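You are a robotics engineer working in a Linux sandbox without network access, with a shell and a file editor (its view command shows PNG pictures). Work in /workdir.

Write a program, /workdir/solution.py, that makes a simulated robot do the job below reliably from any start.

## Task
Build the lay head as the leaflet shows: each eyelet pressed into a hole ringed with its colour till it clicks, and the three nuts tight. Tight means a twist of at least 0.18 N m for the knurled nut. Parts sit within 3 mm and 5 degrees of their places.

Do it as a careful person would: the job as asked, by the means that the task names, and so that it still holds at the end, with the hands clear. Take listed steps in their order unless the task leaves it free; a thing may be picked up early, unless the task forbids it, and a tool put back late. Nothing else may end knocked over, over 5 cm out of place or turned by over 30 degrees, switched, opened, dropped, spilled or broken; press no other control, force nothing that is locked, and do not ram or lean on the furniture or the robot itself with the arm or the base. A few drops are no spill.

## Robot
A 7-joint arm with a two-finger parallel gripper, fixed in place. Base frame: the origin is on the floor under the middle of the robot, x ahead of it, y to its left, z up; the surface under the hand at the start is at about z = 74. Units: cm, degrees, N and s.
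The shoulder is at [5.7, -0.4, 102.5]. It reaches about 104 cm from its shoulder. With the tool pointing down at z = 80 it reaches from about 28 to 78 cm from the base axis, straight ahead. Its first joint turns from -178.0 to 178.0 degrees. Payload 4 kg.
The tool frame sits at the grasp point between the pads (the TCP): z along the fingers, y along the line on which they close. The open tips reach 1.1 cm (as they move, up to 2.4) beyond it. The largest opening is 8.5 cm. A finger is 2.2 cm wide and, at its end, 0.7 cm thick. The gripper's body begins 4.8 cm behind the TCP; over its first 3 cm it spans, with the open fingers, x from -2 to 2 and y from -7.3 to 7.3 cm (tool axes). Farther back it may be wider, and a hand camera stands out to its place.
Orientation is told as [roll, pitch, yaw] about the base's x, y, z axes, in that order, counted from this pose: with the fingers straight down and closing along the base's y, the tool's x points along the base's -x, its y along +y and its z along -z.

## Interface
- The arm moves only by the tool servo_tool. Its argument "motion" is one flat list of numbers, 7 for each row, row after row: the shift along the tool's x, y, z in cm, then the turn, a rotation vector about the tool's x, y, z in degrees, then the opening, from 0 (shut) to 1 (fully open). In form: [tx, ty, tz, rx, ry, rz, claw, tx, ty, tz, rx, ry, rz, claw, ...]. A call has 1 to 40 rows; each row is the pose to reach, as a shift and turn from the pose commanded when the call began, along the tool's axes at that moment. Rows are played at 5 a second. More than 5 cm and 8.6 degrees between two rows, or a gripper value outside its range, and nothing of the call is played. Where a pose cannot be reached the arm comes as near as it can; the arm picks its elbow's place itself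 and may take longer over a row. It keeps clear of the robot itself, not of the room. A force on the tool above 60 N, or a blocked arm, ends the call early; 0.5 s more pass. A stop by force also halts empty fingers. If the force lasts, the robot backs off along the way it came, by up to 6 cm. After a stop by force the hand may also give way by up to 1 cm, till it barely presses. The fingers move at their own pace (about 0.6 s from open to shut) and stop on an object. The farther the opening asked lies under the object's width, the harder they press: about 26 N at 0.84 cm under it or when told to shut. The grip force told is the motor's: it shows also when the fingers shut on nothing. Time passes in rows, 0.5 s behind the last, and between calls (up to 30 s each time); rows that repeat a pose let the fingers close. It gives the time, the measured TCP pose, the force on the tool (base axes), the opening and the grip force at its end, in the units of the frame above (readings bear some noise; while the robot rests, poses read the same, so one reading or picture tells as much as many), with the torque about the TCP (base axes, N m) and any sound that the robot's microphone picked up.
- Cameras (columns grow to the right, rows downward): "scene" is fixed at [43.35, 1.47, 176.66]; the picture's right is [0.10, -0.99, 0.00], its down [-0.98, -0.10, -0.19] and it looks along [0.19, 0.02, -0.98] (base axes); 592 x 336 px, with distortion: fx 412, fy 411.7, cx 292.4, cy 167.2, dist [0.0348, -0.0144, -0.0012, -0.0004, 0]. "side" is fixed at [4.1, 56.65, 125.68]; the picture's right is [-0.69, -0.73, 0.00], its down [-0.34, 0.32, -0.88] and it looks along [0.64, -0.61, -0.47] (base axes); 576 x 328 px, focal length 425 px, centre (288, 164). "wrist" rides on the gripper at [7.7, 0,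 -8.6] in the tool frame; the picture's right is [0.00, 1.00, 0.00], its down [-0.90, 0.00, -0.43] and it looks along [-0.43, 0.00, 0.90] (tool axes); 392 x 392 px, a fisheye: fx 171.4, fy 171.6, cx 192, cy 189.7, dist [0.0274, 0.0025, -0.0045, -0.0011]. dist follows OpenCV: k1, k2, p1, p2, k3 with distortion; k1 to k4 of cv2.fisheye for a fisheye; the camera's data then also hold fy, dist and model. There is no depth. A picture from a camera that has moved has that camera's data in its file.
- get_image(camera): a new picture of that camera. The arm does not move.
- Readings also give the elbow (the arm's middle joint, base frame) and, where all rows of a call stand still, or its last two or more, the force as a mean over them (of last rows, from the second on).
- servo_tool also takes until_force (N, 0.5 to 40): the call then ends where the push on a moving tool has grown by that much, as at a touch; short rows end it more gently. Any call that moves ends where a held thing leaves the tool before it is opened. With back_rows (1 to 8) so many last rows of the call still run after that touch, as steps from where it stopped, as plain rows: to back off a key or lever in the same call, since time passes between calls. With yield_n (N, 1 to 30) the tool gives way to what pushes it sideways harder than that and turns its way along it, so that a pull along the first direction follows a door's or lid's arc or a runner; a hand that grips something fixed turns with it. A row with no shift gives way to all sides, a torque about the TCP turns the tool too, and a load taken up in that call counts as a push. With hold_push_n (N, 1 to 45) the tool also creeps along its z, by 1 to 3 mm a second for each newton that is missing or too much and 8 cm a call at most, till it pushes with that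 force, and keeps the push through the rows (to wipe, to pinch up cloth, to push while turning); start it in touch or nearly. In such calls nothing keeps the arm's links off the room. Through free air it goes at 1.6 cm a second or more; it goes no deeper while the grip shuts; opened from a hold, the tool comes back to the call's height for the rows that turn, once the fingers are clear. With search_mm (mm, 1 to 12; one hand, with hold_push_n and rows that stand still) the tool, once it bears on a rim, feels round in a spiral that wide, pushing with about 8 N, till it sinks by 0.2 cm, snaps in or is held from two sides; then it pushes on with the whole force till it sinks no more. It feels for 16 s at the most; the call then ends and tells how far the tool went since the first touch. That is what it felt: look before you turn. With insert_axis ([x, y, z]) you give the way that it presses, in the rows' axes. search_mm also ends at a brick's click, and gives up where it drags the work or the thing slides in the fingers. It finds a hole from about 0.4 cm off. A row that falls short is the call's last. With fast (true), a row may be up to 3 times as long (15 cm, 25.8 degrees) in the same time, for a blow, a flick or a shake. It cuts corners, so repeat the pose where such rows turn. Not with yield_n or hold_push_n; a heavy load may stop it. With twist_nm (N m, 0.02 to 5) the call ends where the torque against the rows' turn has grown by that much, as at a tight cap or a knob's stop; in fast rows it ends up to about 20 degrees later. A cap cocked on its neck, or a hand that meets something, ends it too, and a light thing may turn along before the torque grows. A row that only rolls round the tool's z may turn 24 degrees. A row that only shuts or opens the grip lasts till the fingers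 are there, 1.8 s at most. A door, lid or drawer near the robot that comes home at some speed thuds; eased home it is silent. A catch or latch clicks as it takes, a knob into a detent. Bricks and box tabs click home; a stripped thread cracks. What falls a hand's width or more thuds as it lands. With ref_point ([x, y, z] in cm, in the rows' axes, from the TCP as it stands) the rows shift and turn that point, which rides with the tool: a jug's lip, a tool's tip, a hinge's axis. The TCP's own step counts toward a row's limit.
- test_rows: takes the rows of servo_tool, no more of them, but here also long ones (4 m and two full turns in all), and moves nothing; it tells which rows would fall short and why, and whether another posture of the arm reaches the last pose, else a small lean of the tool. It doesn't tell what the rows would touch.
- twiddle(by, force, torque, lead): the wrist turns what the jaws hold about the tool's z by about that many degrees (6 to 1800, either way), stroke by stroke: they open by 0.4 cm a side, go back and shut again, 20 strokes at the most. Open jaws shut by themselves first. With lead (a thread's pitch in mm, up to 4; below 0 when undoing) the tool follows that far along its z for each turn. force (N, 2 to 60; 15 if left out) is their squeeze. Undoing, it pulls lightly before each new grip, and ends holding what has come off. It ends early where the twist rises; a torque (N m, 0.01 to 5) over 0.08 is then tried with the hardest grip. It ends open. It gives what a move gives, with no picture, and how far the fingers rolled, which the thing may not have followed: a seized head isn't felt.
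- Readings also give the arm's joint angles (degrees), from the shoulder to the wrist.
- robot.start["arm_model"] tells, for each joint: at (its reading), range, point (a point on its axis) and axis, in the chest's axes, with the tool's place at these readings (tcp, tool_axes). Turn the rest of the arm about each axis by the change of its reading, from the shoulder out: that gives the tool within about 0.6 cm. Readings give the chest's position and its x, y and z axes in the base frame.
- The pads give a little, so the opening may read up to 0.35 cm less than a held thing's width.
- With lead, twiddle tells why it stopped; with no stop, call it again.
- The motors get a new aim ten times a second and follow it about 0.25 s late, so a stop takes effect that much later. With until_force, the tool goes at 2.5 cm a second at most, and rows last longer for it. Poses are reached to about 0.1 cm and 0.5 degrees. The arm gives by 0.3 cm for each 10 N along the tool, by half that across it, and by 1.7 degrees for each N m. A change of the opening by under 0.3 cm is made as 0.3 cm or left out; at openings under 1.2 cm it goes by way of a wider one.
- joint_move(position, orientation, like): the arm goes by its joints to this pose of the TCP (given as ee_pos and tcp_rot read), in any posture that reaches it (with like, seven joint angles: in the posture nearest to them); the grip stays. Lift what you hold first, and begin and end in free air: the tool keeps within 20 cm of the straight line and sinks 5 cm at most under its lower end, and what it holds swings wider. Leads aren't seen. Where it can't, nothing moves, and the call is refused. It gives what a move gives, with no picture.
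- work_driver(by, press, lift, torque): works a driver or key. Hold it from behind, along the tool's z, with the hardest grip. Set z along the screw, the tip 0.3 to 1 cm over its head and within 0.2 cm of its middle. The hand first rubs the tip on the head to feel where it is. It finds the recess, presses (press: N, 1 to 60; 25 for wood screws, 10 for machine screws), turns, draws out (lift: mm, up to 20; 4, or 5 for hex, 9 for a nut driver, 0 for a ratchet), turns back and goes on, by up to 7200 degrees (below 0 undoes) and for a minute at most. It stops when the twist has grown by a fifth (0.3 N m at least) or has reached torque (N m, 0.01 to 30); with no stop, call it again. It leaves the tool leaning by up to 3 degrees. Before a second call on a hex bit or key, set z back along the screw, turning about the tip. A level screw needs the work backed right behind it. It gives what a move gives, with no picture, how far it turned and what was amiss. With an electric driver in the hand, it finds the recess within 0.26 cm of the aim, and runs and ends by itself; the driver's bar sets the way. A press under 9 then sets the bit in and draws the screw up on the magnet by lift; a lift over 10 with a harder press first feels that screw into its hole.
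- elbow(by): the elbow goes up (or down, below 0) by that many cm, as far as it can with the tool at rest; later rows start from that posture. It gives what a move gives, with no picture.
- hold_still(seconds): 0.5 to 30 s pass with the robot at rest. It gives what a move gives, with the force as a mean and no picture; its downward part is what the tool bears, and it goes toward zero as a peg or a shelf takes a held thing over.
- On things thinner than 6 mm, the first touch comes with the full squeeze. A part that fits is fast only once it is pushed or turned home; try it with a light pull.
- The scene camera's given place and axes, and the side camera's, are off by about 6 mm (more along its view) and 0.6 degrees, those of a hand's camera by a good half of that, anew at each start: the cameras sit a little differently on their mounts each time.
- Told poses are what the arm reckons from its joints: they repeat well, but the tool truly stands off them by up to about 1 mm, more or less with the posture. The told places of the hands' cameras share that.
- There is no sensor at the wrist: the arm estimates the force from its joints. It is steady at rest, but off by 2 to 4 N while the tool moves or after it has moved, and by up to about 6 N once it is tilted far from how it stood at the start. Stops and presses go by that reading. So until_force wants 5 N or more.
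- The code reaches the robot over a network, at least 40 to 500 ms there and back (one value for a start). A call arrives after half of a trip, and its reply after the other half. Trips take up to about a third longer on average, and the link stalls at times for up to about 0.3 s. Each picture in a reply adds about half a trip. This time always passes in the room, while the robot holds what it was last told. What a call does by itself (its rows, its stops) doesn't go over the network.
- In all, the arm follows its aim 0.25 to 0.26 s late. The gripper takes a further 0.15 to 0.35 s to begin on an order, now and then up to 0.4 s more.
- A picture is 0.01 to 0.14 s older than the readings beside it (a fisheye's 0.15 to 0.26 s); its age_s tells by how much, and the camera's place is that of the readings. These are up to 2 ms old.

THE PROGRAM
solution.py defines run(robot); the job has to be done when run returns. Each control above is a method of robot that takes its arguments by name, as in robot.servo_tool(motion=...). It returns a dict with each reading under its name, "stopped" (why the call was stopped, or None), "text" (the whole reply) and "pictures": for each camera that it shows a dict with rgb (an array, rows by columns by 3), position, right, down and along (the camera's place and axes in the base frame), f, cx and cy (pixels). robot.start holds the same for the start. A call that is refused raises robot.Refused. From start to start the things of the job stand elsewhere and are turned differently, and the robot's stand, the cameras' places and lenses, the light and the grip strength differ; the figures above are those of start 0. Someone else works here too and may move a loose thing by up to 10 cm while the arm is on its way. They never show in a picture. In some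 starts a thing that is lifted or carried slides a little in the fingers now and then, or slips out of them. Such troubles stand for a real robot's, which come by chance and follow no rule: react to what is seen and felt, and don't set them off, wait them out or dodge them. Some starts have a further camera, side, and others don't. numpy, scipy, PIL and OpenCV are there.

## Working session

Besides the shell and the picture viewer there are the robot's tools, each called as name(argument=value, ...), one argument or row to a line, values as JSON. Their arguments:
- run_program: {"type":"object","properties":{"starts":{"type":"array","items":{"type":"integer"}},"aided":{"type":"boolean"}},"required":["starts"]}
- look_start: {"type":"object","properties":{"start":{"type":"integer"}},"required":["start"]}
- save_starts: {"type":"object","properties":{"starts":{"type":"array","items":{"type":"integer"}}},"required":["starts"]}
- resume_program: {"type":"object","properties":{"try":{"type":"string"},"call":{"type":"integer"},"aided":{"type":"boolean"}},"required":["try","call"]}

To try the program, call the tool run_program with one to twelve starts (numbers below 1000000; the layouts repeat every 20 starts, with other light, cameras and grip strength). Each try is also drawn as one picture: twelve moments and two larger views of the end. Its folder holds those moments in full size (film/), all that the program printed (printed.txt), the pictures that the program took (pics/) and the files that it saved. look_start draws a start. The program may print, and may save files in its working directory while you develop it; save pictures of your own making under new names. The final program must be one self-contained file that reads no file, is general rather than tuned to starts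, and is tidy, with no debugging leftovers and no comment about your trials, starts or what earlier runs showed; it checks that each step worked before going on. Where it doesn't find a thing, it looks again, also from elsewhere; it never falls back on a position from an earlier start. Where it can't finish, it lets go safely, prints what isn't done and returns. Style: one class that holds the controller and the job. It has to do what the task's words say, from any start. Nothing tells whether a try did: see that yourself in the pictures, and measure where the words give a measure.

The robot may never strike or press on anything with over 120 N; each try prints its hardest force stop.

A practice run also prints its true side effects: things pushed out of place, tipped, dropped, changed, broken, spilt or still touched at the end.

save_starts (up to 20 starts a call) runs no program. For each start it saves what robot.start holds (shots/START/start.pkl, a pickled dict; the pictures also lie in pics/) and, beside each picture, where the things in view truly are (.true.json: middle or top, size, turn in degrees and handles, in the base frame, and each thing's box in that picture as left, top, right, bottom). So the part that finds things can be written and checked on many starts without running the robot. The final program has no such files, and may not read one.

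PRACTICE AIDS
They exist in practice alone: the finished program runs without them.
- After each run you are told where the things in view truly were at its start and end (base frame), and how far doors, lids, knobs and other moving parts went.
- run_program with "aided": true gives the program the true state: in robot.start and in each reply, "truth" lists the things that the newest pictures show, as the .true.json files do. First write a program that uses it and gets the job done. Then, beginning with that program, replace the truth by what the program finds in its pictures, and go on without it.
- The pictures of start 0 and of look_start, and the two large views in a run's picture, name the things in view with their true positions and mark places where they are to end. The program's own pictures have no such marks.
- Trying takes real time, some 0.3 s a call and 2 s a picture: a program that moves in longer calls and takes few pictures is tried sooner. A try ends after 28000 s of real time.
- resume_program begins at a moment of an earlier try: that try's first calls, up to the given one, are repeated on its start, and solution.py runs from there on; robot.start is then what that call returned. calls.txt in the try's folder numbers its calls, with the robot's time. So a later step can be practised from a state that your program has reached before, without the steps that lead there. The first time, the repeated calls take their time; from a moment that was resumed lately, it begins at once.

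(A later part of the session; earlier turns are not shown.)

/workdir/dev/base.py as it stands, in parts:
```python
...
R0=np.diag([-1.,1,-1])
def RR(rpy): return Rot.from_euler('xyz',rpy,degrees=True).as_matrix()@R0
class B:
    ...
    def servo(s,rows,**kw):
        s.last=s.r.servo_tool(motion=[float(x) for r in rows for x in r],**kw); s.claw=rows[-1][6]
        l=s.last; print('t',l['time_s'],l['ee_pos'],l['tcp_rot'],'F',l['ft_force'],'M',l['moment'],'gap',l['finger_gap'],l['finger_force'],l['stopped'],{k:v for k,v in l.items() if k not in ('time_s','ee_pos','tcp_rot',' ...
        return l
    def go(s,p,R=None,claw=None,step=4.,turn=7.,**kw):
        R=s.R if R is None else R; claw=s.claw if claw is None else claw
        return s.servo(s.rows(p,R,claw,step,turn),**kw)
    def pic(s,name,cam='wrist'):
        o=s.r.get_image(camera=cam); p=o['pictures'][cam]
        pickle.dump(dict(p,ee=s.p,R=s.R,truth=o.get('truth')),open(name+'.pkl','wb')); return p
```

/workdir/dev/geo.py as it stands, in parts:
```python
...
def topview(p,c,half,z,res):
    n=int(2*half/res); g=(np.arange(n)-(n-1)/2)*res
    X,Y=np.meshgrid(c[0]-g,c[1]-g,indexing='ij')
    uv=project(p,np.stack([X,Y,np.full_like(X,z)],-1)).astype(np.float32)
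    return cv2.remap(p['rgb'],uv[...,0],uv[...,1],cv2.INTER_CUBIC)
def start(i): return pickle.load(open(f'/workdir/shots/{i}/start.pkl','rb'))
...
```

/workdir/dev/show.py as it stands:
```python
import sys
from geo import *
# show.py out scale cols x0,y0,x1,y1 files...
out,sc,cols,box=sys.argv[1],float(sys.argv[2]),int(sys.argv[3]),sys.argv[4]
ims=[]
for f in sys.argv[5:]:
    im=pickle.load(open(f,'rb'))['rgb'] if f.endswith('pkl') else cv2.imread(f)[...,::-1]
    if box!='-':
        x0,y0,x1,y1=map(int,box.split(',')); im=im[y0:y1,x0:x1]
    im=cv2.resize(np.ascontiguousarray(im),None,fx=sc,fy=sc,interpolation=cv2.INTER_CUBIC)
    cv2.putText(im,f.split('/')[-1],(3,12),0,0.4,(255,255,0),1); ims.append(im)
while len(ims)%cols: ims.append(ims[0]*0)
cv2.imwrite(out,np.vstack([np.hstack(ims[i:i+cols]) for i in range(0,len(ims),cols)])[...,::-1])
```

View /tmp/a.png

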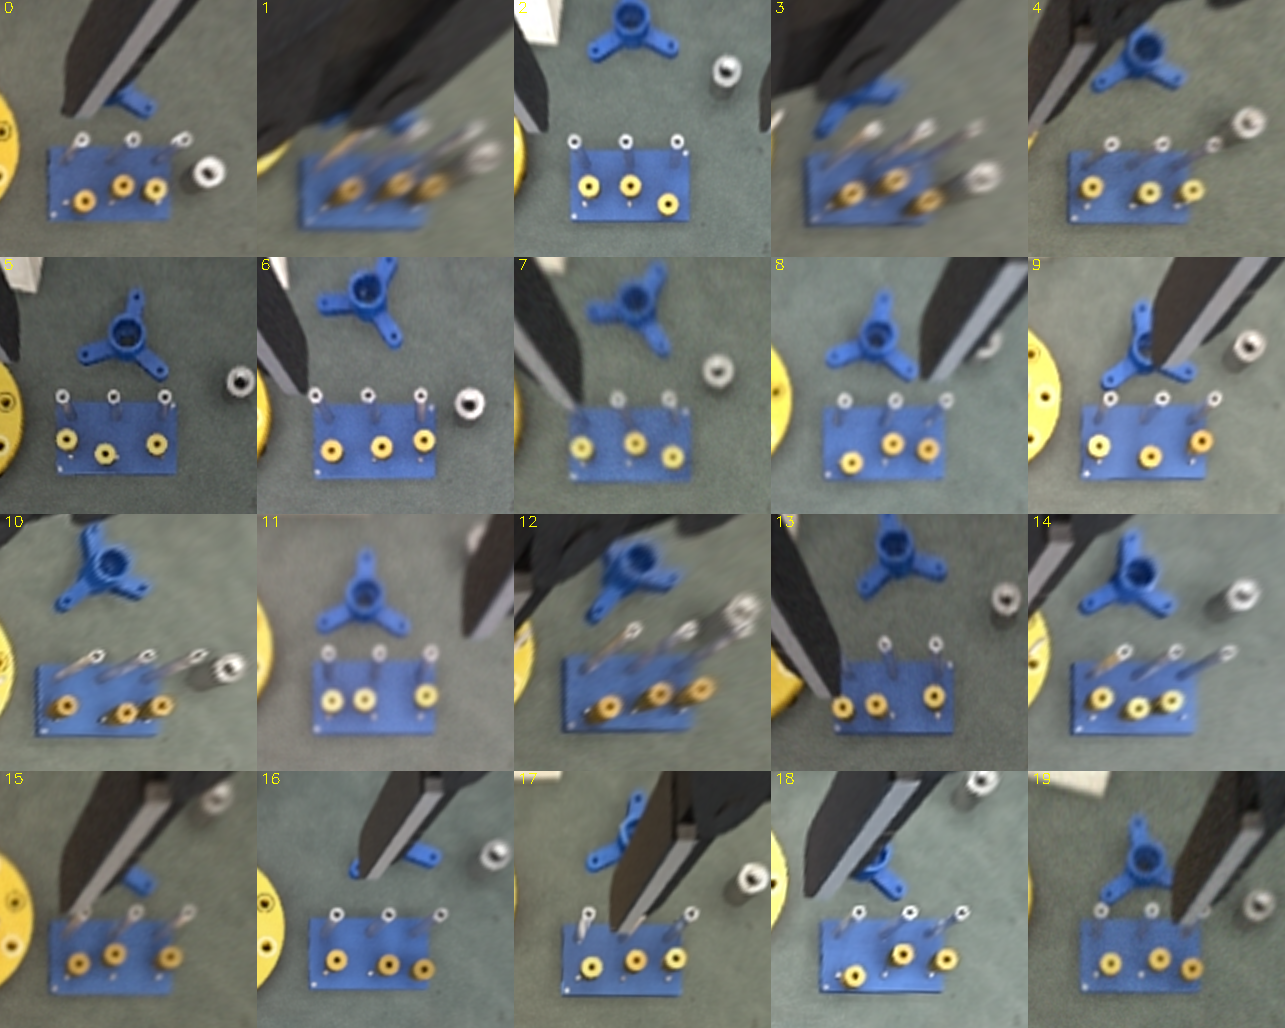

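View /tmp/b.png

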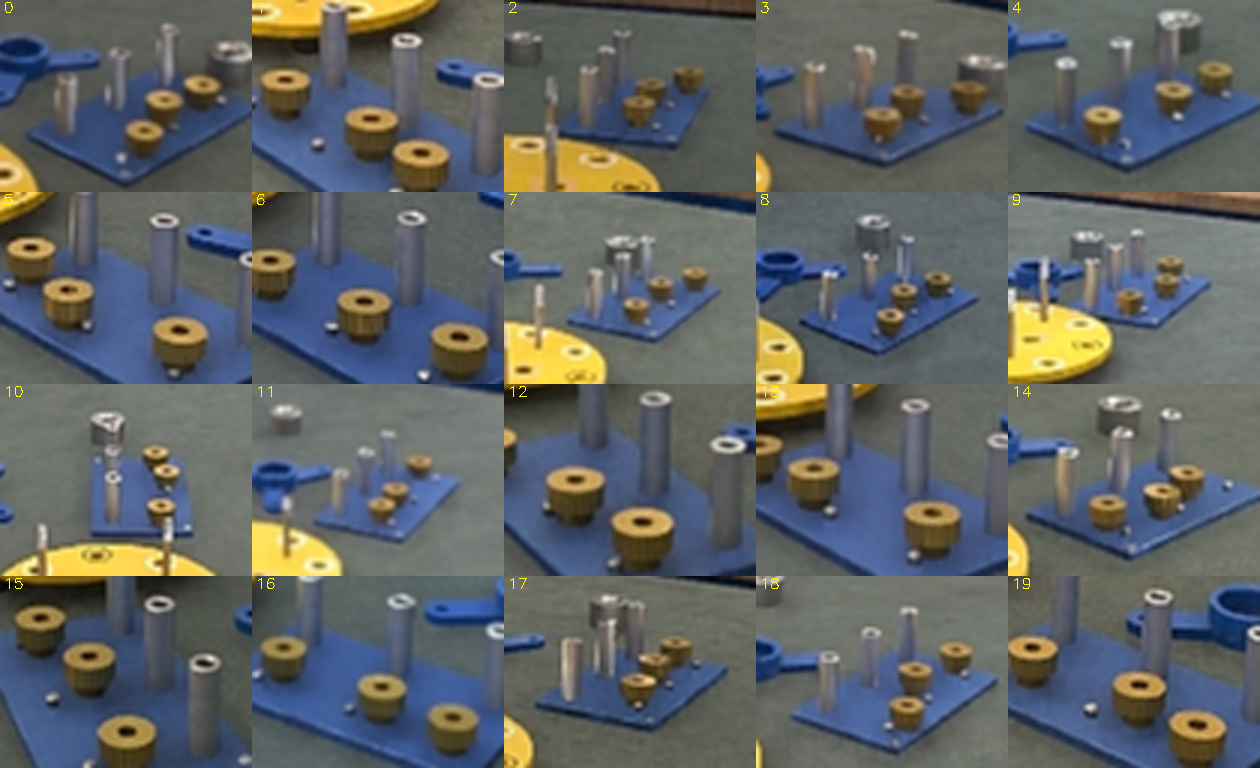

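```bash
cd /workdir/dev; python3 -c "
from geo import *
for i in range(20):
    s=start(i); m=s['arm_model']; P=np.array(m['point']); w=s['pictures']['wrist']
    R=Rot.from_euler('xyz',s['tcp_rot'],degrees=True).as_matrix()@np.diag([-1.,1,-1])
    print(i,s['joint angles'],P[0],P[1],np.round([np.linalg.norm(P[3]-P[1]),np.linalg.norm(P[5]-P[3]),np.linalg.norm(m['tcp']-P[5])],2),np.round(R.T@(w['position']-s['ee_pos']),2),np.round(R.T@w['along'],3),w['cx'],w['cy'],w['dist'][:2])
"
python3 -c "
from geo import *
import cv2
ims=[]
for i in range(20):
    s=start(i)['pictures']
    im=topview(s['scene'],(72,0),50,74.5,0.39)
    for x in (60,70,80,90): 
        v=int((72-x)/0.39+128); cv2.line(im,(0,v),(20,v),(255,0,0),1)
    cv2.putText(im,str(i),(3,12),0,0.5,(255,255,0),1); ims.append(im)
cv2.imwrite('/tmp/a.png',np.vstack([np.hstack(ims[i:i+5]) for i in range(0,20,5)])[...,::-1])
"
```

```text
0 [-33.8, 21.8, -61.9, 83.0, 19.2, 86.6, 152.5] [  6.     0.   -12.84] [ 5.7  -0.45  0.  ] [42.08 31.45 30.95] [ 7.77 -0.03 -8.69] [-0.431 -0.     0.902] 192.0 189.7 [0.0274 0.0025]
1 [45.1, 14.5, -6.5, 94.5, 1.7, 71.0, 128.0] [  6.     0.   -12.84] [ 6.38 -0.38  0.  ] [42.07 31.44 30.95] [ 7.63  0.03 -8.69] [-0.431 -0.001  0.902] 192.0 189.7 [0.0274 0.0025]
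2 [-7.1, 28.3, 36.0, 78.7, -16.5, 78.4, -136.8] [  6.     0.   -12.84] [ 5.93 -0.53  0.  ] [42.08 31.45 30.95] [ 7.74 -0.05 -8.7 ] [-0.43   0.001  0.903] 192.0 189.7 [0.0274 0.0025]
3 [50.9, 18.9, -3.7, 83.2, 1.3, 77.9, 125.6] [  6.     0.   -12.84] [ 6.42 -0.34  0.  ] [42.08 31.44 30.95] [ 7.77  0.02 -8.71] [-0.431  0.     0.903] 192.0 189.7 [0.0274 0.0025]
4 [-22.9, 32.2, -64.3, 84.5, 29.0, 81.5, 137.7] [  6.     0.   -12.84] [ 5.79 -0.5   0.  ] [42.08 31.44 30.95] [ 7.76 -0.09 -8.69] [-0.431  0.001  0.902] 192.0 189.7 [0.0274 0.0025]
5 [-7.9, 26.7, 35.0, 71.7, -15.0, 86.0, -139.0] [  6.     0.   -12.84] [ 5.93 -0.53  0.  ] [42.08 31.44 30.95] [ 7.66  0.03 -8.67] [-0.43   0.001  0.903] 192.0 189.7 [0.0274 0.0025]
6 [-12.7, 27.6, 32.4, 77.0, -14.6, 79.5, -135.2] [  6.     0.   -12.84] [ 5.88 -0.52  0.  ] [42.08 31.44 30.95] [ 7.63  0.04 -8.69] [-0.429  0.     0.903] 192.0 189.7 [0.0274 0.0025]
7 [-30.5, 25.9, 17.7, 67.6, -7.7, 87.6, -133.2] [  6.     0.   -12.84] [ 5.73 -0.46  0.  ] [42.08 31.44 30.95] [ 7.64 -0.03 -8.65] [-0.431  0.     0.902] 192.0 189.7 [0.0274 0.0025]
8 [10.1, 12.2, 24.7, 84.1, -5.1, 84.8, -165.5] [  6.     0.   -12.84] [ 6.09 -0.53  0.  ] [42.08 31.45 30.95] [ 7.63 -0.05 -8.66] [-0.43  -0.     0.903] 192.0 189.7 [0.0274 0.0025]
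9 [127.1, -42.4, 78.9, 86.3, 42.3, 100.2, 137.2] [  6.     0.   -12.84] [6.43 0.32 0.  ] [42.08 31.44 30.95] [ 7.68 -0.03 -8.68] [-0.43  -0.002  0.903] 192.0 189.7 [0.0274 0.0025]
10 [30.6, 26.2, -9.5, 72.1, 4.2, 82.0, 140.2] [  6.     0.   -12.84] [ 6.27 -0.46  0.  ] [42.07 31.44 30.95] [ 7.72 -0.03 -8.63] [-0.431 -0.     0.902] 192.0 189.7 [0.0274 0.0025]
11 [8.3, 13.1, 36.4, 84.0, -7.8, 85.4, -152.0] [  6.     0.   -12.84] [ 6.08 -0.53  0.  ] [42.08 31.44 30.95] [ 7.6  -0.02 -8.71] [-0.431  0.     0.902] 192.0 189.7 [0.0274 0.0025]
12 [25.8, 17.6, -16.7, 95.1, 5.4, 68.0, 136.2] [  6.     0.   -12.84] [ 6.23 -0.48  0.  ] [42.07 31.44 30.95] [ 7.61  0.01 -8.71] [-0.429  0.001  0.903] 192.0 189.7 [0.0274 0.0025]
13 [-36.3, 17.3, 9.1, 84.5, -2.7, 78.4, -134.5] [  6.     0.   -12.84] [ 5.68 -0.43  0.  ] [42.08 31.45 30.95] [ 7.69 -0.06 -8.71] [-0.431 -0.003  0.902] 192.0 189.7 [0.0274 0.0025]
14 [8.4, 21.2, -31.6, 80.3, 11.0, 81.5, 140.2] [  6.     0.   -12.84] [ 6.08 -0.53  0.  ] [42.07 31.44 30.95] [ 7.64  0.03 -8.68] [-0.429 -0.001  0.903] 192.0 189.7 [0.0274 0.0025]
15 [-36.3, 23.8, -63.5, 88.7, 21.4, 80.9, 151.3] [  6.     0.   -12.84] [ 5.68 -0.43  0.  ] [42.08 31.44 30.95] [ 7.63 -0.06 -8.68] [-0.43   0.     0.903] 192.0 189.7 [0.0274 0.0025]
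16 [23.5, 30.4, 45.4, 83.6, -21.9, 75.0, -156.5] [  6.     0.   -12.84] [ 6.21 -0.49  0.  ] [42.08 31.45 30.95] [ 7.6  -0.05 -8.67] [-0.43  -0.002  0.903] 192.0 189.7 [0.0274 0.0025]
17 [123.7, -49.5, 78.0, 95.6, 48.3, 95.4, 134.3] [  6.     0.   -12.84] [6.45 0.3  0.  ] [42.08 31.44 30.95] [ 7.63 -0.09 -8.7 ] [-0.43  -0.001  0.903] 192.0 189.7 [0.0274 0.0025]
18 [-29.6, 24.9, -69.7, 81.5, 23.3, 89.3, 141.6] [  6.     0.   -12.84] [ 5.73 -0.47  0.  ] [42.08 31.45 30.95] [ 7.66  0.1  -8.69] [-0.431  0.002  0.902] 192.0 189.7 [0.0274 0.0025]
19 [11.4, 13.7, 30.1, 91.7, -7.2, 76.3, -160.4] [  6.     0.   -12.84] [ 6.11 -0.53  0.  ] [42.07 31.45 30.95] [ 7.66  0.03 -8.67] [-0.431  0.002  0.902] 192.0 189.7 [0.0274 0.0025]
```

View /tmp/a.png

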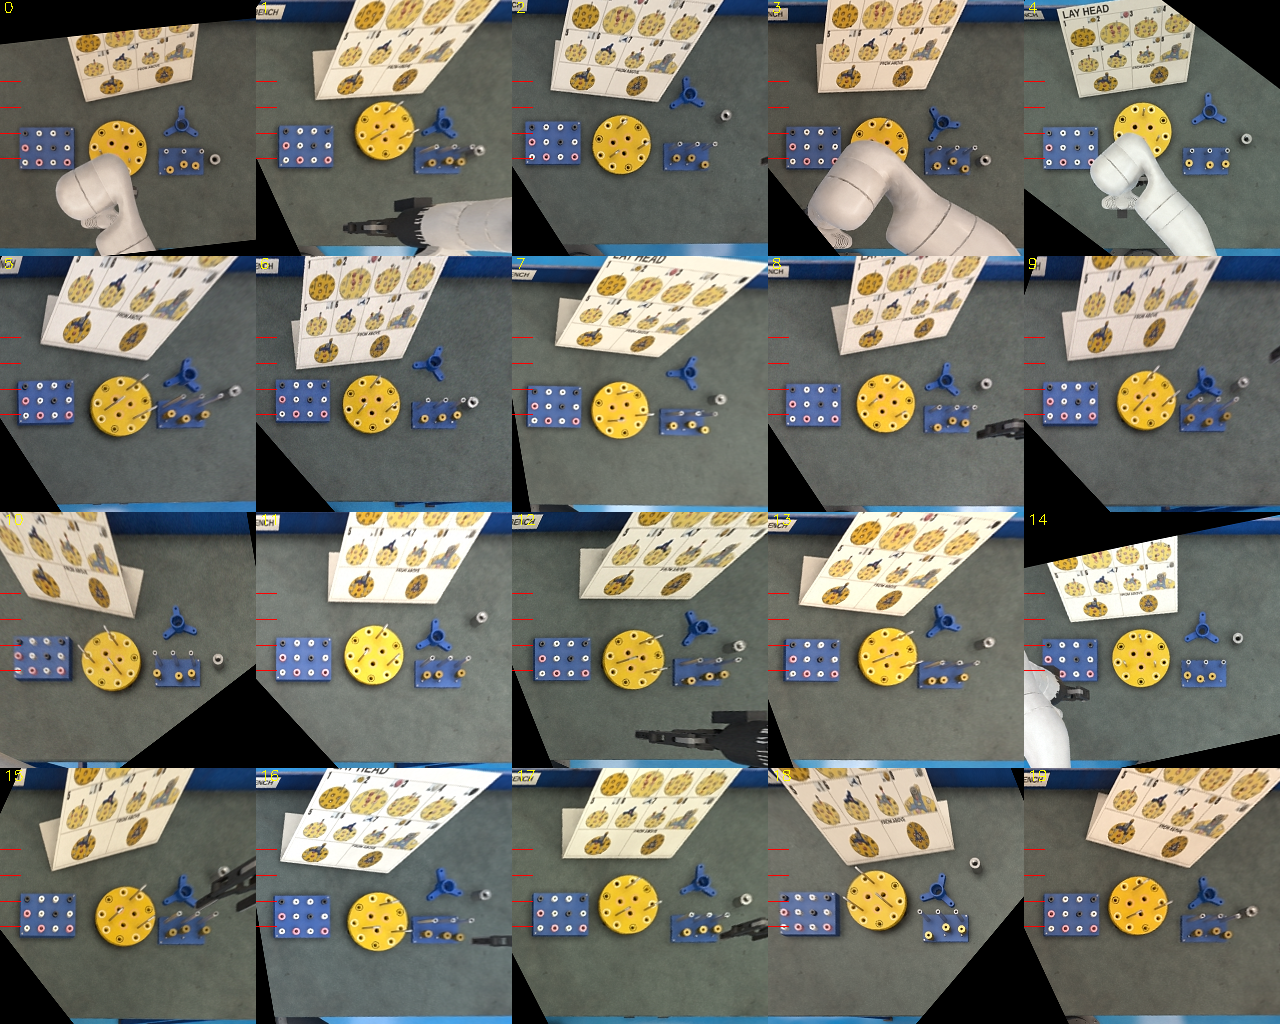

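```bash
cd /workdir; python3 - <<'E'
s=open('dev/base.py').read()
s=s.replace("l=s.last; print('t'","l=s.last; s.log(l); return l\n    def log(s,l):\n        s.f.write(l['text']+'\\n\\n'); s.f.flush(); s.last=l\n        print(file=s.g,flush=True,*('t'").replace("'chest axes')})\n","'chest axes',\"joints allow a turn about the tool's z of\")},l['elbow']))\n")
s=s.replace("s.n=0","s.n=0; s.f=open('text.log','w'); s.g=open('short.log','w')")
s=s.replace("dict(p,ee=s.p,R=s.R,","dict(p,ee=np.array(o['ee_pos']),R=RR(o['tcp_rot']),gap=o['finger_gap'],q=o['joint angles'],")
s=s.replace("o=s.r.get_image(camera=cam)","s.r.hold_still(seconds=0.5); o=s.r.get_image(camera=cam); s.last=o")
open('dev/base.py','w').write(s)
E
cat dev/base.py > solution.py; cat >> solution.py <<'E'
def TR(yaw,tilt=0): return Rot.from_euler('ZY',[yaw,-tilt],degrees=True).as_matrix()@R0
def run(robot):
    b=B(robot)
    b.log(robot.joint_move(position=[52,4,100],orientation=[0,0,0],like=[-35,50,-80,85,-130,-90,-40]))
    k=0
    def view(cam,yaw,tilt=0,claw=1,nm='v'):
        nonlocal k
        R=TR(yaw,tilt); b.go(np.array(cam)-R@[7.7,0,-8.6],R,claw); b.pic(f'{nm}{k:02d}'); k+=1
    for cam,yaw,tilt in [([58,4.6,104],0,0),([58,4.6,96],0,0),([63,0,96],60,0),([64,0,96],110,0),([63,9,96],-60,0),([64,9,96],-110,0),([62,4.6,96],0,-10),([48,4.6,94],0,20),([40,4.6,86],0,45)]:
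        view(cam,yaw,tilt,nm='plate')
    b.go([50,4,95],TR(0))
    for cam,yaw,tilt in [([58,32,92],0,0),([62,28,90],70,0),([62,36,90],-40,0),([46,32,84],0,35)]:
        view(cam,yaw,tilt,nm='eye')
    b.go([52,20,95],TR(0))
    for cam,yaw,tilt in [([54,-20,94],0,0),([58,-26,94],60,0),([58,-16,94],-70,0),([60,-30,94],0,0),([68,-20,94],0,10),([72,-16,94],-60,0),([70,-25,94],40,0)]:
        view(cam,yaw,tilt,nm='nut')
    b.go([50,-20,95],TR(0))
    view([39,-20,82],0,45,nm='nut'); view([42,-33,82],0,45,nm='nut')
    b.go([45,-10,95],TR(0))
    for c in (1,0.6,0.45,0.3,0.2,0.0):
        b.go([45,-10,78],TR(0),c); b.go([45,-10,78],TR(0),c); b.pic(f'claw{int(c*100):03d}')
        b.go([45,-10,74],TR(0),c,step=0.25,until_force=6); b.log(robot.hold_still(seconds=0.5)); b.go([45,-10,78])
    b.go([45,-10,90],TR(0))
E
```

```text
(no output)
```

run_program(
  starts=[0],
)

```text
start 0: the program crashed; ended at 21 s after 4 calls; force stops 0; side effects: none; picture: runs/003_start0/film.png
truly, at the start (base frame, cm): lay plate middle [63.4, 4.6, 78.4], turned -107.0 degrees; die carrier middle [74.7, -20.1, 75.1], turned -91.0 degrees; closing die middle [59.5, -32.5, 75.4], turned -90.0 degrees; long spacer middle [62.0, -13.5, 77.3], turned -90.0 degrees; long spacer middle [62.0, -20.0, 77.3], turned -90.0 degrees; long spacer middle [62.0, -26.5, 77.3], turned -90.0 degrees; pink eyelet middle [58.5, 34.8, 75.6], turned -90.0 degrees; pink eyelet middle [64.1, 40.2, 75.6], turned -90.0 degrees; pink eyelet middle [58.5, 24.0, 75.6], turned -90.0 degrees; black eyelet middle [64.1, 29.4, 75.6], turned -90.0 degrees; white eyelet middle [69.7, 34.8, 75.6], turned -90.0 degrees; white eyelet middle [58.5, 40.2, 75.6], turned -90.0 degrees; black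 eyelet middle [69.7, 24.0, 75.6], turned -90.0 degrees; white eyelet middle [58.5, 29.4, 75.6], turned -90.0 degrees; white eyelet middle [64.1, 34.8, 75.6], turned -90.0 degrees; black eyelet middle [69.7, 40.2, 75.6], turned -90.0 degrees
truly, at the end (base frame, cm): lay plate middle [63.4, 4.6, 78.4], turned -107.0 degrees; die carrier middle [74.7, -20.1, 75.1], turned -91.0 degrees; closing die middle [59.5, -32.5, 75.4], turned -90.0 degrees; long spacer middle [62.0, -13.5, 77.3], turned -90.0 degrees; long spacer middle [62.0, -20.0, 77.3], turned -90.0 degrees; long spacer middle [62.0, -26.5, 77.3], turned -90.0 degrees; pink eyelet middle [58.5, 34.8, 75.6], turned -90.0 degrees; pink eyelet middle [64.1, 40.2, 75.6], turned -90.0 degrees; pink eyelet middle [58.5, 24.0, 75.6], turned -90.0 degrees; black eyelet middle [64.1, 29.4, 75.6], turned -90.0 degrees; white eyelet middle [69.7, 34.8, 75.6], turned -90.0 degrees; white eyelet middle [58.5, 40.2, 75.6], turned -90.0 degrees; black eyelet middle [69.7, 24.0, 75.6], turned -90.0 degrees; white eyelet middle [58.5, 29.4, 75.6], turned -90.0 degrees; white eyelet middle [64.1, 34.8, 75.6], turned -90.0 degrees; black eyelet middle [69.7, 40.2, 75.6], turned -90.0 degrees
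Traceback (most recent call last):
  File "solution.py", line 38, in run
    view(cam,yaw,tilt,nm='plate')
    ~~~~^^^^^^^^^^^^^^^^^^^^^^^^^
  File "solution.py", line 36, in view
    R=TR(yaw,tilt); b.go(np.array(cam)-R@[7.7,0,-8.6],R,claw); b.pic(f'{nm}{k:02d}'); k+=1
                                                               ~~~~~^^^^^^^^^^^^^^^^
  File "solution.py", line 28, in pic
    pickle.dump(dict(p,ee=np.array(o['ee_pos']),R=RR(o['tcp_rot']),gap=o['finger_gap'],q=o['joint angles'],truth=o.get('truth')),open(name+'.pkl','wb')); return p
                                   ~^^^^^^^^^^
KeyError: 'ee_pos'
```

```bash
cd /workdir; for f in dev/base.py solution.py; do python3 - $f <<'E'
import sys
s=open(sys.argv[1]).read()
s=s.replace("s.r.hold_still(seconds=0.5); o=s.r.get_image(camera=cam); s.last=o; p=o['pictures'][cam]","o=s.last=s.r.hold_still(seconds=0.5); g=s.r.get_image(camera=cam); p=g['pictures'][cam]").replace("truth=o.get","truth=g.get")
open(sys.argv[1],'w').write(s)
E
done; cat runs/003_start0/short.log
```

```text
t 17.2 [52.01, 3.98, 100.06] [0.1, 0.2, -0.1] F [1.4, 0.1, -1.2] M [0.05, 0.36, 0.0] gap 8.51 0.0 None {'joint angles': [-35.3, 45.7, -79.9, 84.3, -135.3, -86.9, -43.6]} [29.61, -18.0, 132.3]
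t 19.4 [65.78, 4.65, 95.53] [-0.1, -0.2, -0.1] F [1.0, 0.8, 0.5] M [-0.04, 0.1, 0.01] gap 8.51 0.1 None {'joint angles': [-19.0, 58.9, -70.0, 56.6, -126.1, -92.2, -32.9]} [39.5, -12.5, 124.72]
```

run_program(
  starts=[0],
  aided=true,
)

```text
start 0: the program ran to its end; ended at 163 s after 114 calls; force stops 0; side effects: none; picture: runs/004_start0/film.png
truly, at the start (base frame, cm): lay plate middle [63.4, 4.6, 78.4], turned -107.0 degrees; die carrier middle [74.7, -20.1, 75.1], turned -91.0 degrees; closing die middle [59.5, -32.5, 75.4], turned -90.0 degrees; long spacer middle [62.0, -13.5, 77.3], turned -90.0 degrees; long spacer middle [62.0, -20.0, 77.3], turned -90.0 degrees; long spacer middle [62.0, -26.5, 77.3], turned -90.0 degrees; pink eyelet middle [58.5, 34.8, 75.6], turned -90.0 degrees; pink eyelet middle [64.1, 40.2, 75.6], turned -90.0 degrees; pink eyelet middle [58.5, 24.0, 75.6], turned -90.0 degrees; black eyelet middle [64.1, 29.4, 75.6], turned -90.0 degrees; white eyelet middle [69.7, 34.8, 75.6], turned -90.0 degrees; white eyelet middle [58.5, 40.2, 75.6], turned -90.0 degrees; black eyelet middle [69.7, 24.0, 75.6], turned -90.0 degrees; white eyelet middle [58.5, 29.4, 75.6], turned -90.0 degrees; white eyelet middle [64.1, 34.8, 75.6], turned -90.0 degrees; black eyelet middle [69.7, 40.2, 75.6], turned -90.0 degrees
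truly, at the end (base frame, cm): lay plate middle [63.4, 4.6, 78.4], turned -107.0 degrees; die carrier middle [74.7, -20.1, 75.1], turned -91.0 degrees; closing die middle [59.5, -32.5, 75.4], turned -90.0 degrees; long spacer middle [62.0, -13.5, 77.3], turned -90.0 degrees; long spacer middle [62.0, -20.0, 77.3], turned -90.0 degrees; long spacer middle [62.0, -26.5, 77.3], turned -90.0 degrees; pink eyelet middle [58.5, 34.8, 75.6], turned -90.0 degrees; pink eyelet middle [64.1, 40.2, 75.6], turned -90.0 degrees; pink eyelet middle [58.5, 24.0, 75.6], turned -90.0 degrees; black eyelet middle [64.1, 29.4, 75.6], turned -90.0 degrees; white eyelet middle [69.7, 34.8, 75.6], turned -90.0 degrees; white eyelet middle [58.5, 40.2, 75.6], turned -90.0 degrees; black eyelet middle [69.7, 24.0, 75.6], turned -90.0 degrees; white eyelet middle [58.5, 29.4, 75.6], turned -90.0 degrees; white eyelet middle [64.1, 34.8, 75.6], turned -90.0 degrees; black eyelet middle [69.7, 40.2, 75.6], turned -90.0 degrees
```

```bash
cd /workdir; cut -c1-260 runs/004_start0/short.log | sed "s/{'joint angles'://"
```

```text
t 17.2 [51.98, 3.99, 100.01] [-0.2, 0.1, -0.1] F [0.8, -0.4, -1.0] M [0.2, 0.24, 0.01] gap 8.51 0.0 None  [-35.1, 45.6, -79.7, 84.4, -135.2, -86.9, -43.8]} [29.61, -17.9, 132.3]
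t 19.4 [65.77, 4.67, 95.51] [0.2, -0.2, 0.0] F [1.2, 0.7, 1.1] M [-0.03, 0.17, -0.12] gap 8.51 0.1 None  [-19.3, 59.0, -70.3, 56.8, -126.2, -92.1, -32.7]} [39.4, -12.7, 124.72]
t 22.4 [65.64, 4.68, 87.39] [0.1, 0.0, 0.0] F [1.1, 0.1, 0.8] M [0.1, 0.22, -0.06] gap 8.51 0.1 None  [-20.9, 63.7, -67.4, 64.8, -123.6, -82.9, -36.4]} [40.69, -14.21, 121.7]
t 26.8 [66.87, 6.57, 87.37] [0.0, 0.1, 60.0] F [0.8, 0.1, -0.7] M [0.09, 0.12, -0.05] gap 8.51 0.1 None  [-18.5, 68.3, -74.9, 60.4, -116.1, -88.5, 21.3]} [42.59, -13.28, 118.6]
t 30.1 [61.36, 7.14, 87.38] [0.2, 0.0, 110.1] F [2.1, 0.8, -1.3] M [-0.02, 0.33, -0.23] gap 8.51 0.0 None  [-23.9, 68.7, -82.7, 75.0, -112.5, -89.1, 60.7]} [41.19, -16.81, 118.42]
t 36.9 [66.84, 2.42, 87.43] [0.2, -0.3, -60.0] F [0.2, -0.1, -0.8] M [0.0, 0.08, -0.08] gap 8.51 0.0 None  [-19.6, 60.3, -56.8, 62.1, -132.0, -79.0, -89.3]} [39.89, -13.0, 123.8]
t 41.0 [61.4, 1.8, 87.35] [-0.2, 0.3, -109.9] F [1.3, -0.4, 0.0] M [0.16, 0.27, -0.1] gap 8.51 0.2 None  [-21.9, 51.0, -47.6, 76.4, -142.4, -68.8, -138.2]} [35.79, -12.79, 129.3]
t 46.0 [68.05, 4.66, 86.18] [-0.3, 10.3, 0.1] F [1.5, 0.2, 0.1] M [0.0, 0.34, -0.11] gap 8.51 0.1 None  [-10.3, 71.1, -62.7, 38.6, -126.5, -98.6, -23.6]} [44.8, -7.91, 116.7]
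t 48.9 [58.21, 4.59, 88.52] [0.1, -20.5, -0.2] F [1.4, 1.3, -1.5] M [-0.03, 0.03, -0.05] gap 8.51 0.1 None  [-34.6, 47.4, -67.9, 106.2, -109.3, -52.1, -64.2]} [30.62, -18.12, 131.42]
t 52.1 [51.48, 4.61, 85.38] [0.2, -45.0, 0.1] F [0.9, 2.7, -1.4] M [-0.14, -0.06, -0.32] gap 8.51 0.0 None  [-31.2, 51.0, -62.4, 143.4, -46.3, -64.3, -130.6]} [33.21, -17.5, 129.42]
t 56.5 [50.02, 3.9, 94.97] [0.1, -0.2, -0.1] F [0.8, 0.8, -0.9] M [-0.05, 0.22, -0.16] gap 8.51 0.0 None  [-37.6, 47.4, -79.1, 94.3, -132.5, -78.9, -48.3]} [29.6, -19.49, 131.41]
t 58.9 [65.55, 32.01, 83.34] [-0.1, 0.4, 0.1] F [2.4, 0.3, 0.5] M [-0.05, 0.38, -0.04] gap 8.51 0.1 None  [13.5, 72.4, -61.4, 40.2, -123.3, -86.7, -48.0]} [45.02, 8.51, 115.7]
t 62.6 [64.65, 35.22, 81.39] [0.3, 0.1, 70.0] F [0.8, 0.3, 0.1] M [-0.07, 0.1, -0.02] gap 8.51 0.0 None  [16.4, 76.1, -67.2, 38.3, -116.6, -87.7, 18.7]} [45.29, 10.61, 113.2]
t 67.5 [67.93, 31.08, 81.42] [0.0, -0.1, -39.9] F [0.6, 0.7, -0.4] M [-0.17, 0.12, -0.06] gap 8.51 0.1 None  [14.6, 74.2, -56.3, 34.9, -126.5, -85.3, -83.1]} [45.2, 9.4, 114.41]
t 70.9 [57.17, 31.96, 81.34] [-0.2, -35.2, 0.1] F [1.7, 1.5, -1.5] M [0.07, 0.07, -0.23] gap 8.51 0.2 None  [15.6, 54.4, -46.2, 102.1, -83.4, -55.8, -116.2]} [38.9, 8.39, 127.42]
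t 73.8 [51.9, 20.07, 94.98] [0.4, -0.3, 0.3] F [0.7, 1.5, 0.1] M [-0.16, 0.15, -0.06] gap 8.51 0.1 None  [-11.8, 49.4, -71.6, 82.6, -133.1, -80.6, -60.1]} [36.69, -7.39, 130.31]
t 76.6 [61.59, -20.18, 85.49] [0.1, 0.0, -0.1] F [1.7, 1.2, -1.4] M [-0.09, 0.24, -0.07] gap 8.51 0.1 None  [-46.3, 64.7, -67.4, 67.9, -122.3, -80.7, -14.0]} [31.51, -28.01, 120.98]
t 80.2 [61.91, -19.35, 85.39] [0.0, 0.1, 59.9] F [1.4, -0.1, -0.6] M [0.14, 0.22, -0.04] gap 8.51 0.2 None  [-46.6, 69.2, -76.4, 67.8, -114.2, -86.1, 42.1]} [32.09, -29.08, 118.0]
t 85.7 [60.64, -23.15, 85.36] [-0.1, 0.0, -70.1] F [1.4, 1.2, 0.0] M [-0.09, 0.21, -0.03] gap 8.51 0.0 None  [-46.5, 60.3, -56.5, 67.5, -131.6, -75.4, -76.3]} [30.4, -26.89, 123.8]
t 89.5 [67.73, -30.08, 85.47] [0.1, -0.1, -0.1] F [0.5, 0.1, 0.1] M [0.05, 0.15, -0.05] gap 8.51 0.1 None  [-38.9, 72.5, -63.3, 34.5, -121.7, -90.2, 8.4]} [36.49, -25.81, 115.71]
t 92.2 [77.0, -19.89, 86.85] [-0.1, -9.7, 0.3] F [0.4, 0.1, -0.7] M [0.12, -0.06, -0.11] gap 8.51 0.1 None  [-29.3, 72.2, -64.2, 33.2, -120.9, -81.9, 0.0]} [40.3, -20.31, 115.89]
t 95.6 [75.89, -22.14, 85.56] [1.3, -1.9, -49.9] F [0.6, 1.3, -1.2] M [-0.12, 0.08, -0.18] gap 8.51 0.0 None  [-18.9, 78.8, -58.5, 4.6, -122.2, -96.4, -34.9], 'out of reach, approached as far as the arm can': 'row 8 (row 8: joint 4 at its end (
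t 101.1 [75.7, -20.35, 85.37] [-0.3, -0.7, 22.4] F [0.7, 0.3, 0.0] M [0.18, 0.06, 0.03] gap 8.51 0.1 None  [-15.9, 80.2, -91.2, 1.1, -89.1, -99.1, 37.1], 'out of reach, approached as far as the arm can': 'row 11 (row 11: joint 3, 4 at its end (
t 105.8 [50.08, -19.94, 95.0] [0.0, 0.0, -0.1] F [1.5, 0.0, 0.0] M [0.06, 0.24, -0.07] gap 8.51 0.1 None  [-62.1, 65.9, -98.4, 85.7, -113.7, -99.4, -27.5]} [22.69, -34.29, 120.19]
t 107.8 [50.49, -19.93, 81.41] [0.0, -44.9, 0.2] F [0.9, 2.9, -0.4] M [-0.16, -0.05, -0.32] gap 8.51 0.1 None  [-88.0, 91.4, -90.2, 132.8, -54.5, -60.7, -53.5]} [6.31, -42.1, 102.11]
t 111.1 [53.51, -32.96, 81.39] [0.0, -44.9, 0.2] F [1.3, 2.0, -1.3] M [-0.02, -0.07, -0.37] gap 8.51 0.0 None  [-94.6, 89.0, -88.0, 110.9, -74.3, -45.1, -22.9]} [1.51, -41.8, 103.9]
t 114.7 [45.01, -9.97, 94.94] [-0.3, -0.4, -0.3] F [1.6, -0.3, -0.7] M [0.06, 0.25, -0.18] gap 8.51 0.0 None  [-61.5, 55.0, -94.4, 101.8, -124.7, -86.7, -41.0]} [21.2, -30.6, 127.1]
t 117.0 [44.91, -9.92, 78.03] [0.4, 0.2, 0.1] F [1.4, 0.2, -0.2] M [0.03, 0.19, -0.08] gap 8.51 0.0 None  [-57.6, 69.4, -78.9, 112.9, -106.0, -72.2, -50.6]} [26.1, -33.59, 117.9]
t 117.8 [45.02, -10.04, 78.01] [-0.1, 0.2, 0.1] F [1.6, 0.5, -0.3] M [-0.11, 0.25, -0.12] gap 8.51 0.1 None  [-57.3, 69.2, -78.7, 112.8, -105.8, -72.3, -50.9]} [26.29, -33.49, 118.01]
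t 122.4 [45.04, -9.98, 75.06] [0.0, 0.2, 0.1] F [1.1, 0.9, 0.8] M [-0.01, 0.26, 0.03] gap 8.51 0.1 stopped in row 15: the force on the tool changed by as much as was asked; the commanded pose now lies on the row's line, as far along as the tool got {'joint ang
t 123.5 [45.06, -9.97, 75.06] [0.0, 0.2, 0.1] F [1.5, 1.2, 0.2] M [-0.02, 0.27, 0.02] gap 8.51 0.1 None {'mean force': [1.43, 1.18, 0.34], 'joint angles': [-56.4, 71.9, -75.6, 113.5, -101.9, -70.2, -52.6]} [27.19, -33.68, 116.21]
t 124.3 [44.96, -10.05, 78.02] [-0.1, 0.1, 0.1] F [1.8, 0.2, 0.5] M [-0.07, 0.28, -0.07] gap 8.51 0.0 None  [-57.3, 68.5, -78.0, 113.0, -106.1, -71.4, -50.6]} [26.19, -33.31, 118.49]
t 125.5 [44.96, -9.98, 78.01] [0.0, -0.3, 0.1] F [1.9, 0.6, 0.4] M [-0.08, 0.35, -0.09] gap 5.12 0.1 None  [-57.4, 68.4, -78.0, 113.4, -105.7, -70.9, -51.0]} [26.11, -33.41, 118.5]
t 126.3 [45.0, -9.99, 78.01] [0.0, 0.2, -0.4] F [1.3, 0.6, 0.3] M [-0.08, 0.35, -0.09] gap 5.12 0.1 None  [-57.1, 68.4, -77.8, 112.8, -106.2, -71.3, -51.1]} [26.19, -33.2, 118.48]
t 130.2 [45.02, -10.02, 76.06] [0.0, 0.1, -0.4] F [1.9, -0.1, 0.7] M [0.15, 0.45, 0.03] gap 5.12 0.6 stopped in row 11: the force on the tool changed by as much as was asked; the commanded pose now lies on the row's line, as far along as the tool got {'joint a
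t 131.2 [45.02, -10.04, 76.06] [0.0, 0.1, 0.1] F [2.0, -0.4, 0.2] M [0.1, 0.45, 0.0] gap 5.12 0.0 None {'mean force': [2.03, -0.34, 0.26], 'joint angles': [-56.7, 70.4, -76.0, 113.4, -103.4, -70.0, -51.8]} [26.8, -33.49, 117.2]
t 132.0 [44.96, -9.94, 77.95] [0.0, 0.1, 0.1] F [2.4, 0.7, -0.5] M [-0.11, 0.43, -0.06] gap 5.12 0.0 None  [-57.1, 68.2, -77.6, 113.1, -106.2, -70.8, -50.7]} [26.2, -33.19, 118.71]
t 133.3 [45.06, -10.02, 78.01] [0.0, 0.1, 0.1] F [2.2, 0.9, -0.5] M [-0.09, 0.42, -0.08] gap 3.8 0.0 None  [-57.2, 68.2, -77.6, 112.9, -106.4, -70.9, -50.4]} [26.2, -33.19, 118.71]
t 134.0 [44.92, -10.04, 78.02] [0.0, -0.3, -0.3] F [2.0, 1.0, -0.3] M [-0.06, 0.46, -0.07] gap 3.83 0.0 None  [-57.4, 68.0, -77.6, 113.4, -106.1, -70.5, -51.1]} [26.0, -33.21, 118.81]
t 137.6 [45.01, -10.02, 76.25] [0.0, -0.2, -0.3] F [1.4, 0.4, 1.1] M [0.0, 0.4, 0.01] gap 3.83 0.1 stopped in row 9: the force on the tool changed by as much as was asked; the commanded pose now lies on the row's line, as far along as the tool got {'joint angl
t 138.7 [45.03, -10.03, 76.25] [0.0, -0.2, -0.3] F [1.8, 0.2, 0.6] M [0.0, 0.4, 0.02] gap 3.83 0.0 None {'mean force': [1.73, 0.32, 0.62], 'joint angles': [-56.9, 70.0, -76.0, 113.7, -103.5, -69.6, -52.2]} [26.6, -33.51, 117.5]
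t 139.5 [44.96, -9.98, 78.04] [0.0, -0.3, -0.3] F [1.9, 0.0, -0.2] M [0.04, 0.39, -0.08] gap 3.83 0.1 None  [-57.3, 67.9, -77.5, 113.4, -106.2, -70.4, -51.1]} [26.0, -33.2, 118.9]
t 140.7 [44.97, -9.97, 77.92] [0.0, 0.3, 0.2] F [2.3, -0.4, 0.4] M [-0.03, 0.5, -0.08] gap 2.51 0.1 None  [-57.0, 68.1, -77.3, 112.8, -106.5, -70.8, -50.3]} [26.31, -33.1, 118.71]
t 141.5 [45.08, -9.97, 78.05] [0.0, -0.3, 0.2] F [2.0, -0.4, 0.4] M [0.01, 0.45, -0.08] gap 2.51 0.0 None  [-57.2, 67.9, -77.5, 113.1, -106.2, -70.4, -50.5]} [26.11, -33.1, 118.89]
t 145.1 [45.03, -9.99, 76.37] [0.0, -0.1, -0.2] F [1.7, 0.5, 0.9] M [-0.08, 0.23, -0.06] gap 2.51 0.1 stopped in row 9: the force on the tool changed by as much as was asked; the commanded pose now lies on the row's line, as far along as the tool got {'joint a
t 146.2 [45.05, -10.0, 76.38] [0.0, -0.2, -0.2] F [2.1, 0.1, 0.4] M [-0.07, 0.21, -0.06] gap 2.51 0.1 None {'mean force': [2.04, 0.21, 0.39], 'joint angles': [-56.8, 69.6, -75.8, 113.6, -104.0, -69.4, -52.0]} [26.61, -33.4, 117.79]
t 147.0 [45.02, -9.96, 78.01] [0.0, -0.2, -0.2] F [1.6, 0.7, 0.2] M [-0.1, 0.34, -0.14] gap 2.51 0.1 None  [-57.2, 67.7, -77.2, 113.3, -106.3, -70.1, -50.9]} [26.11, -33.11, 119.02]
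t 148.2 [44.95, -10.09, 78.01] [0.0, 0.3, 0.3] F [2.1, 0.5, 0.9] M [-0.06, 0.45, -0.04] gap 1.72 0.1 None  [-57.1, 67.8, -77.1, 112.8, -106.8, -70.5, -50.0]} [26.21, -33.1, 118.88]
t 149.0 [45.01, -9.96, 78.0] [0.0, -0.2, -0.3] F [2.0, -0.2, 0.7] M [-0.01, 0.39, -0.05] gap 1.72 0.1 None  [-57.2, 67.7, -77.1, 113.2, -106.4, -70.0, -50.9]} [26.1, -33.1, 118.99]
t 152.6 [45.02, -9.94, 76.42] [0.0, -0.1, -0.2] F [0.7, -0.9, 1.3] M [0.19, 0.17, -0.05] gap 1.72 0.1 stopped in row 9: the force on the tool changed by as much as was asked; the commanded pose now lies on the row's line, as far along as the tool got {'joint a
t 153.7 [45.04, -9.96, 76.42] [0.0, -0.2, -0.2] F [1.0, -1.1, 0.8] M [0.17, 0.13, -0.04] gap 1.72 0.1 None {'mean force': [0.91, -1.07, 0.75], 'joint angles': [-56.7, 69.3, -75.6, 113.6, -104.1, -69.1, -52.0]} [26.67, -33.29, 117.9]
t 154.5 [44.98, -10.01, 78.05] [0.0, -0.3, -0.2] F [2.2, -0.4, -1.1] M [0.07, 0.45, -0.12] gap 1.72 0.0 None  [-57.3, 67.5, -77.0, 113.3, -106.5, -69.8, -50.8]} [26.0, -33.1, 119.19]
t 155.8 [45.0, -10.03, 77.93] [-0.1, 0.3, 0.3] F [1.9, 0.5, -1.2] M [-0.09, 0.39, -0.11] gap 0.0 19.0 None  [-56.9, 67.7, -76.8, 112.8, -106.8, -70.2, -49.9]} [26.31, -32.98, 119.0]
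t 156.5 [44.98, -9.92, 78.0] [0.0, -0.2, -0.3] F [1.9, 0.7, -1.7] M [-0.18, 0.32, -0.19] gap 0.0 19.3 None  [-57.1, 67.4, -76.9, 113.3, -106.5, -69.7, -50.9]} [26.08, -32.99, 119.22]
t 159.9 [44.98, -9.98, 76.37] [0.0, -0.2, -0.2] F [1.4, 1.0, 0.8] M [-0.13, 0.22, -0.09] gap 0.0 19.1 stopped in row 8: the force on the tool changed by as much as was asked; the commanded pose now lies on the row's line, as far along as the tool got {'joint a
t 161.0 [44.99, -10.0, 76.37] [0.0, -0.2, -0.2] F [1.6, 0.8, 0.3] M [-0.14, 0.21, -0.09] gap 0.0 19.7 None {'mean force': [1.5, 0.89, 0.43], 'joint angles': [-56.8, 69.3, -75.5, 113.7, -104.1, -69.0, -51.9]} [26.61, -33.31, 118.01]
t 161.8 [45.04, -9.93, 78.02] [0.0, -0.2, -0.2] F [1.2, 0.1, -1.2] M [0.08, 0.14, -0.14] gap 0.0 19.6 None  [-57.1, 67.4, -76.9, 113.2, -106.6, -69.8, -50.8]} [26.12, -32.99, 119.21]
t 162.9 [45.01, -10.09, 90.02] [0.0, 0.2, -0.2] F [2.0, 0.2, 0.1] M [-0.06, 0.42, -0.16] gap 0.0 20.0 None  [-60.6, 57.4, -88.6, 105.8, -121.4, -80.6, -42.3]} [22.21, -31.19, 125.71]
```

```bash
cd /workdir/dev; R=../runs/004_start0; python3 show.py /tmp/a.png 2.6 2 70,70,316,250 $R/plate08.pkl $R/eye12.pkl $R/nut20.pkl $R/nut21.pkl;  python3 show.py /tmp/b.png 1.5 3 50,130,340,392 $R/claw*.pkl
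```

```text
(no output)
```

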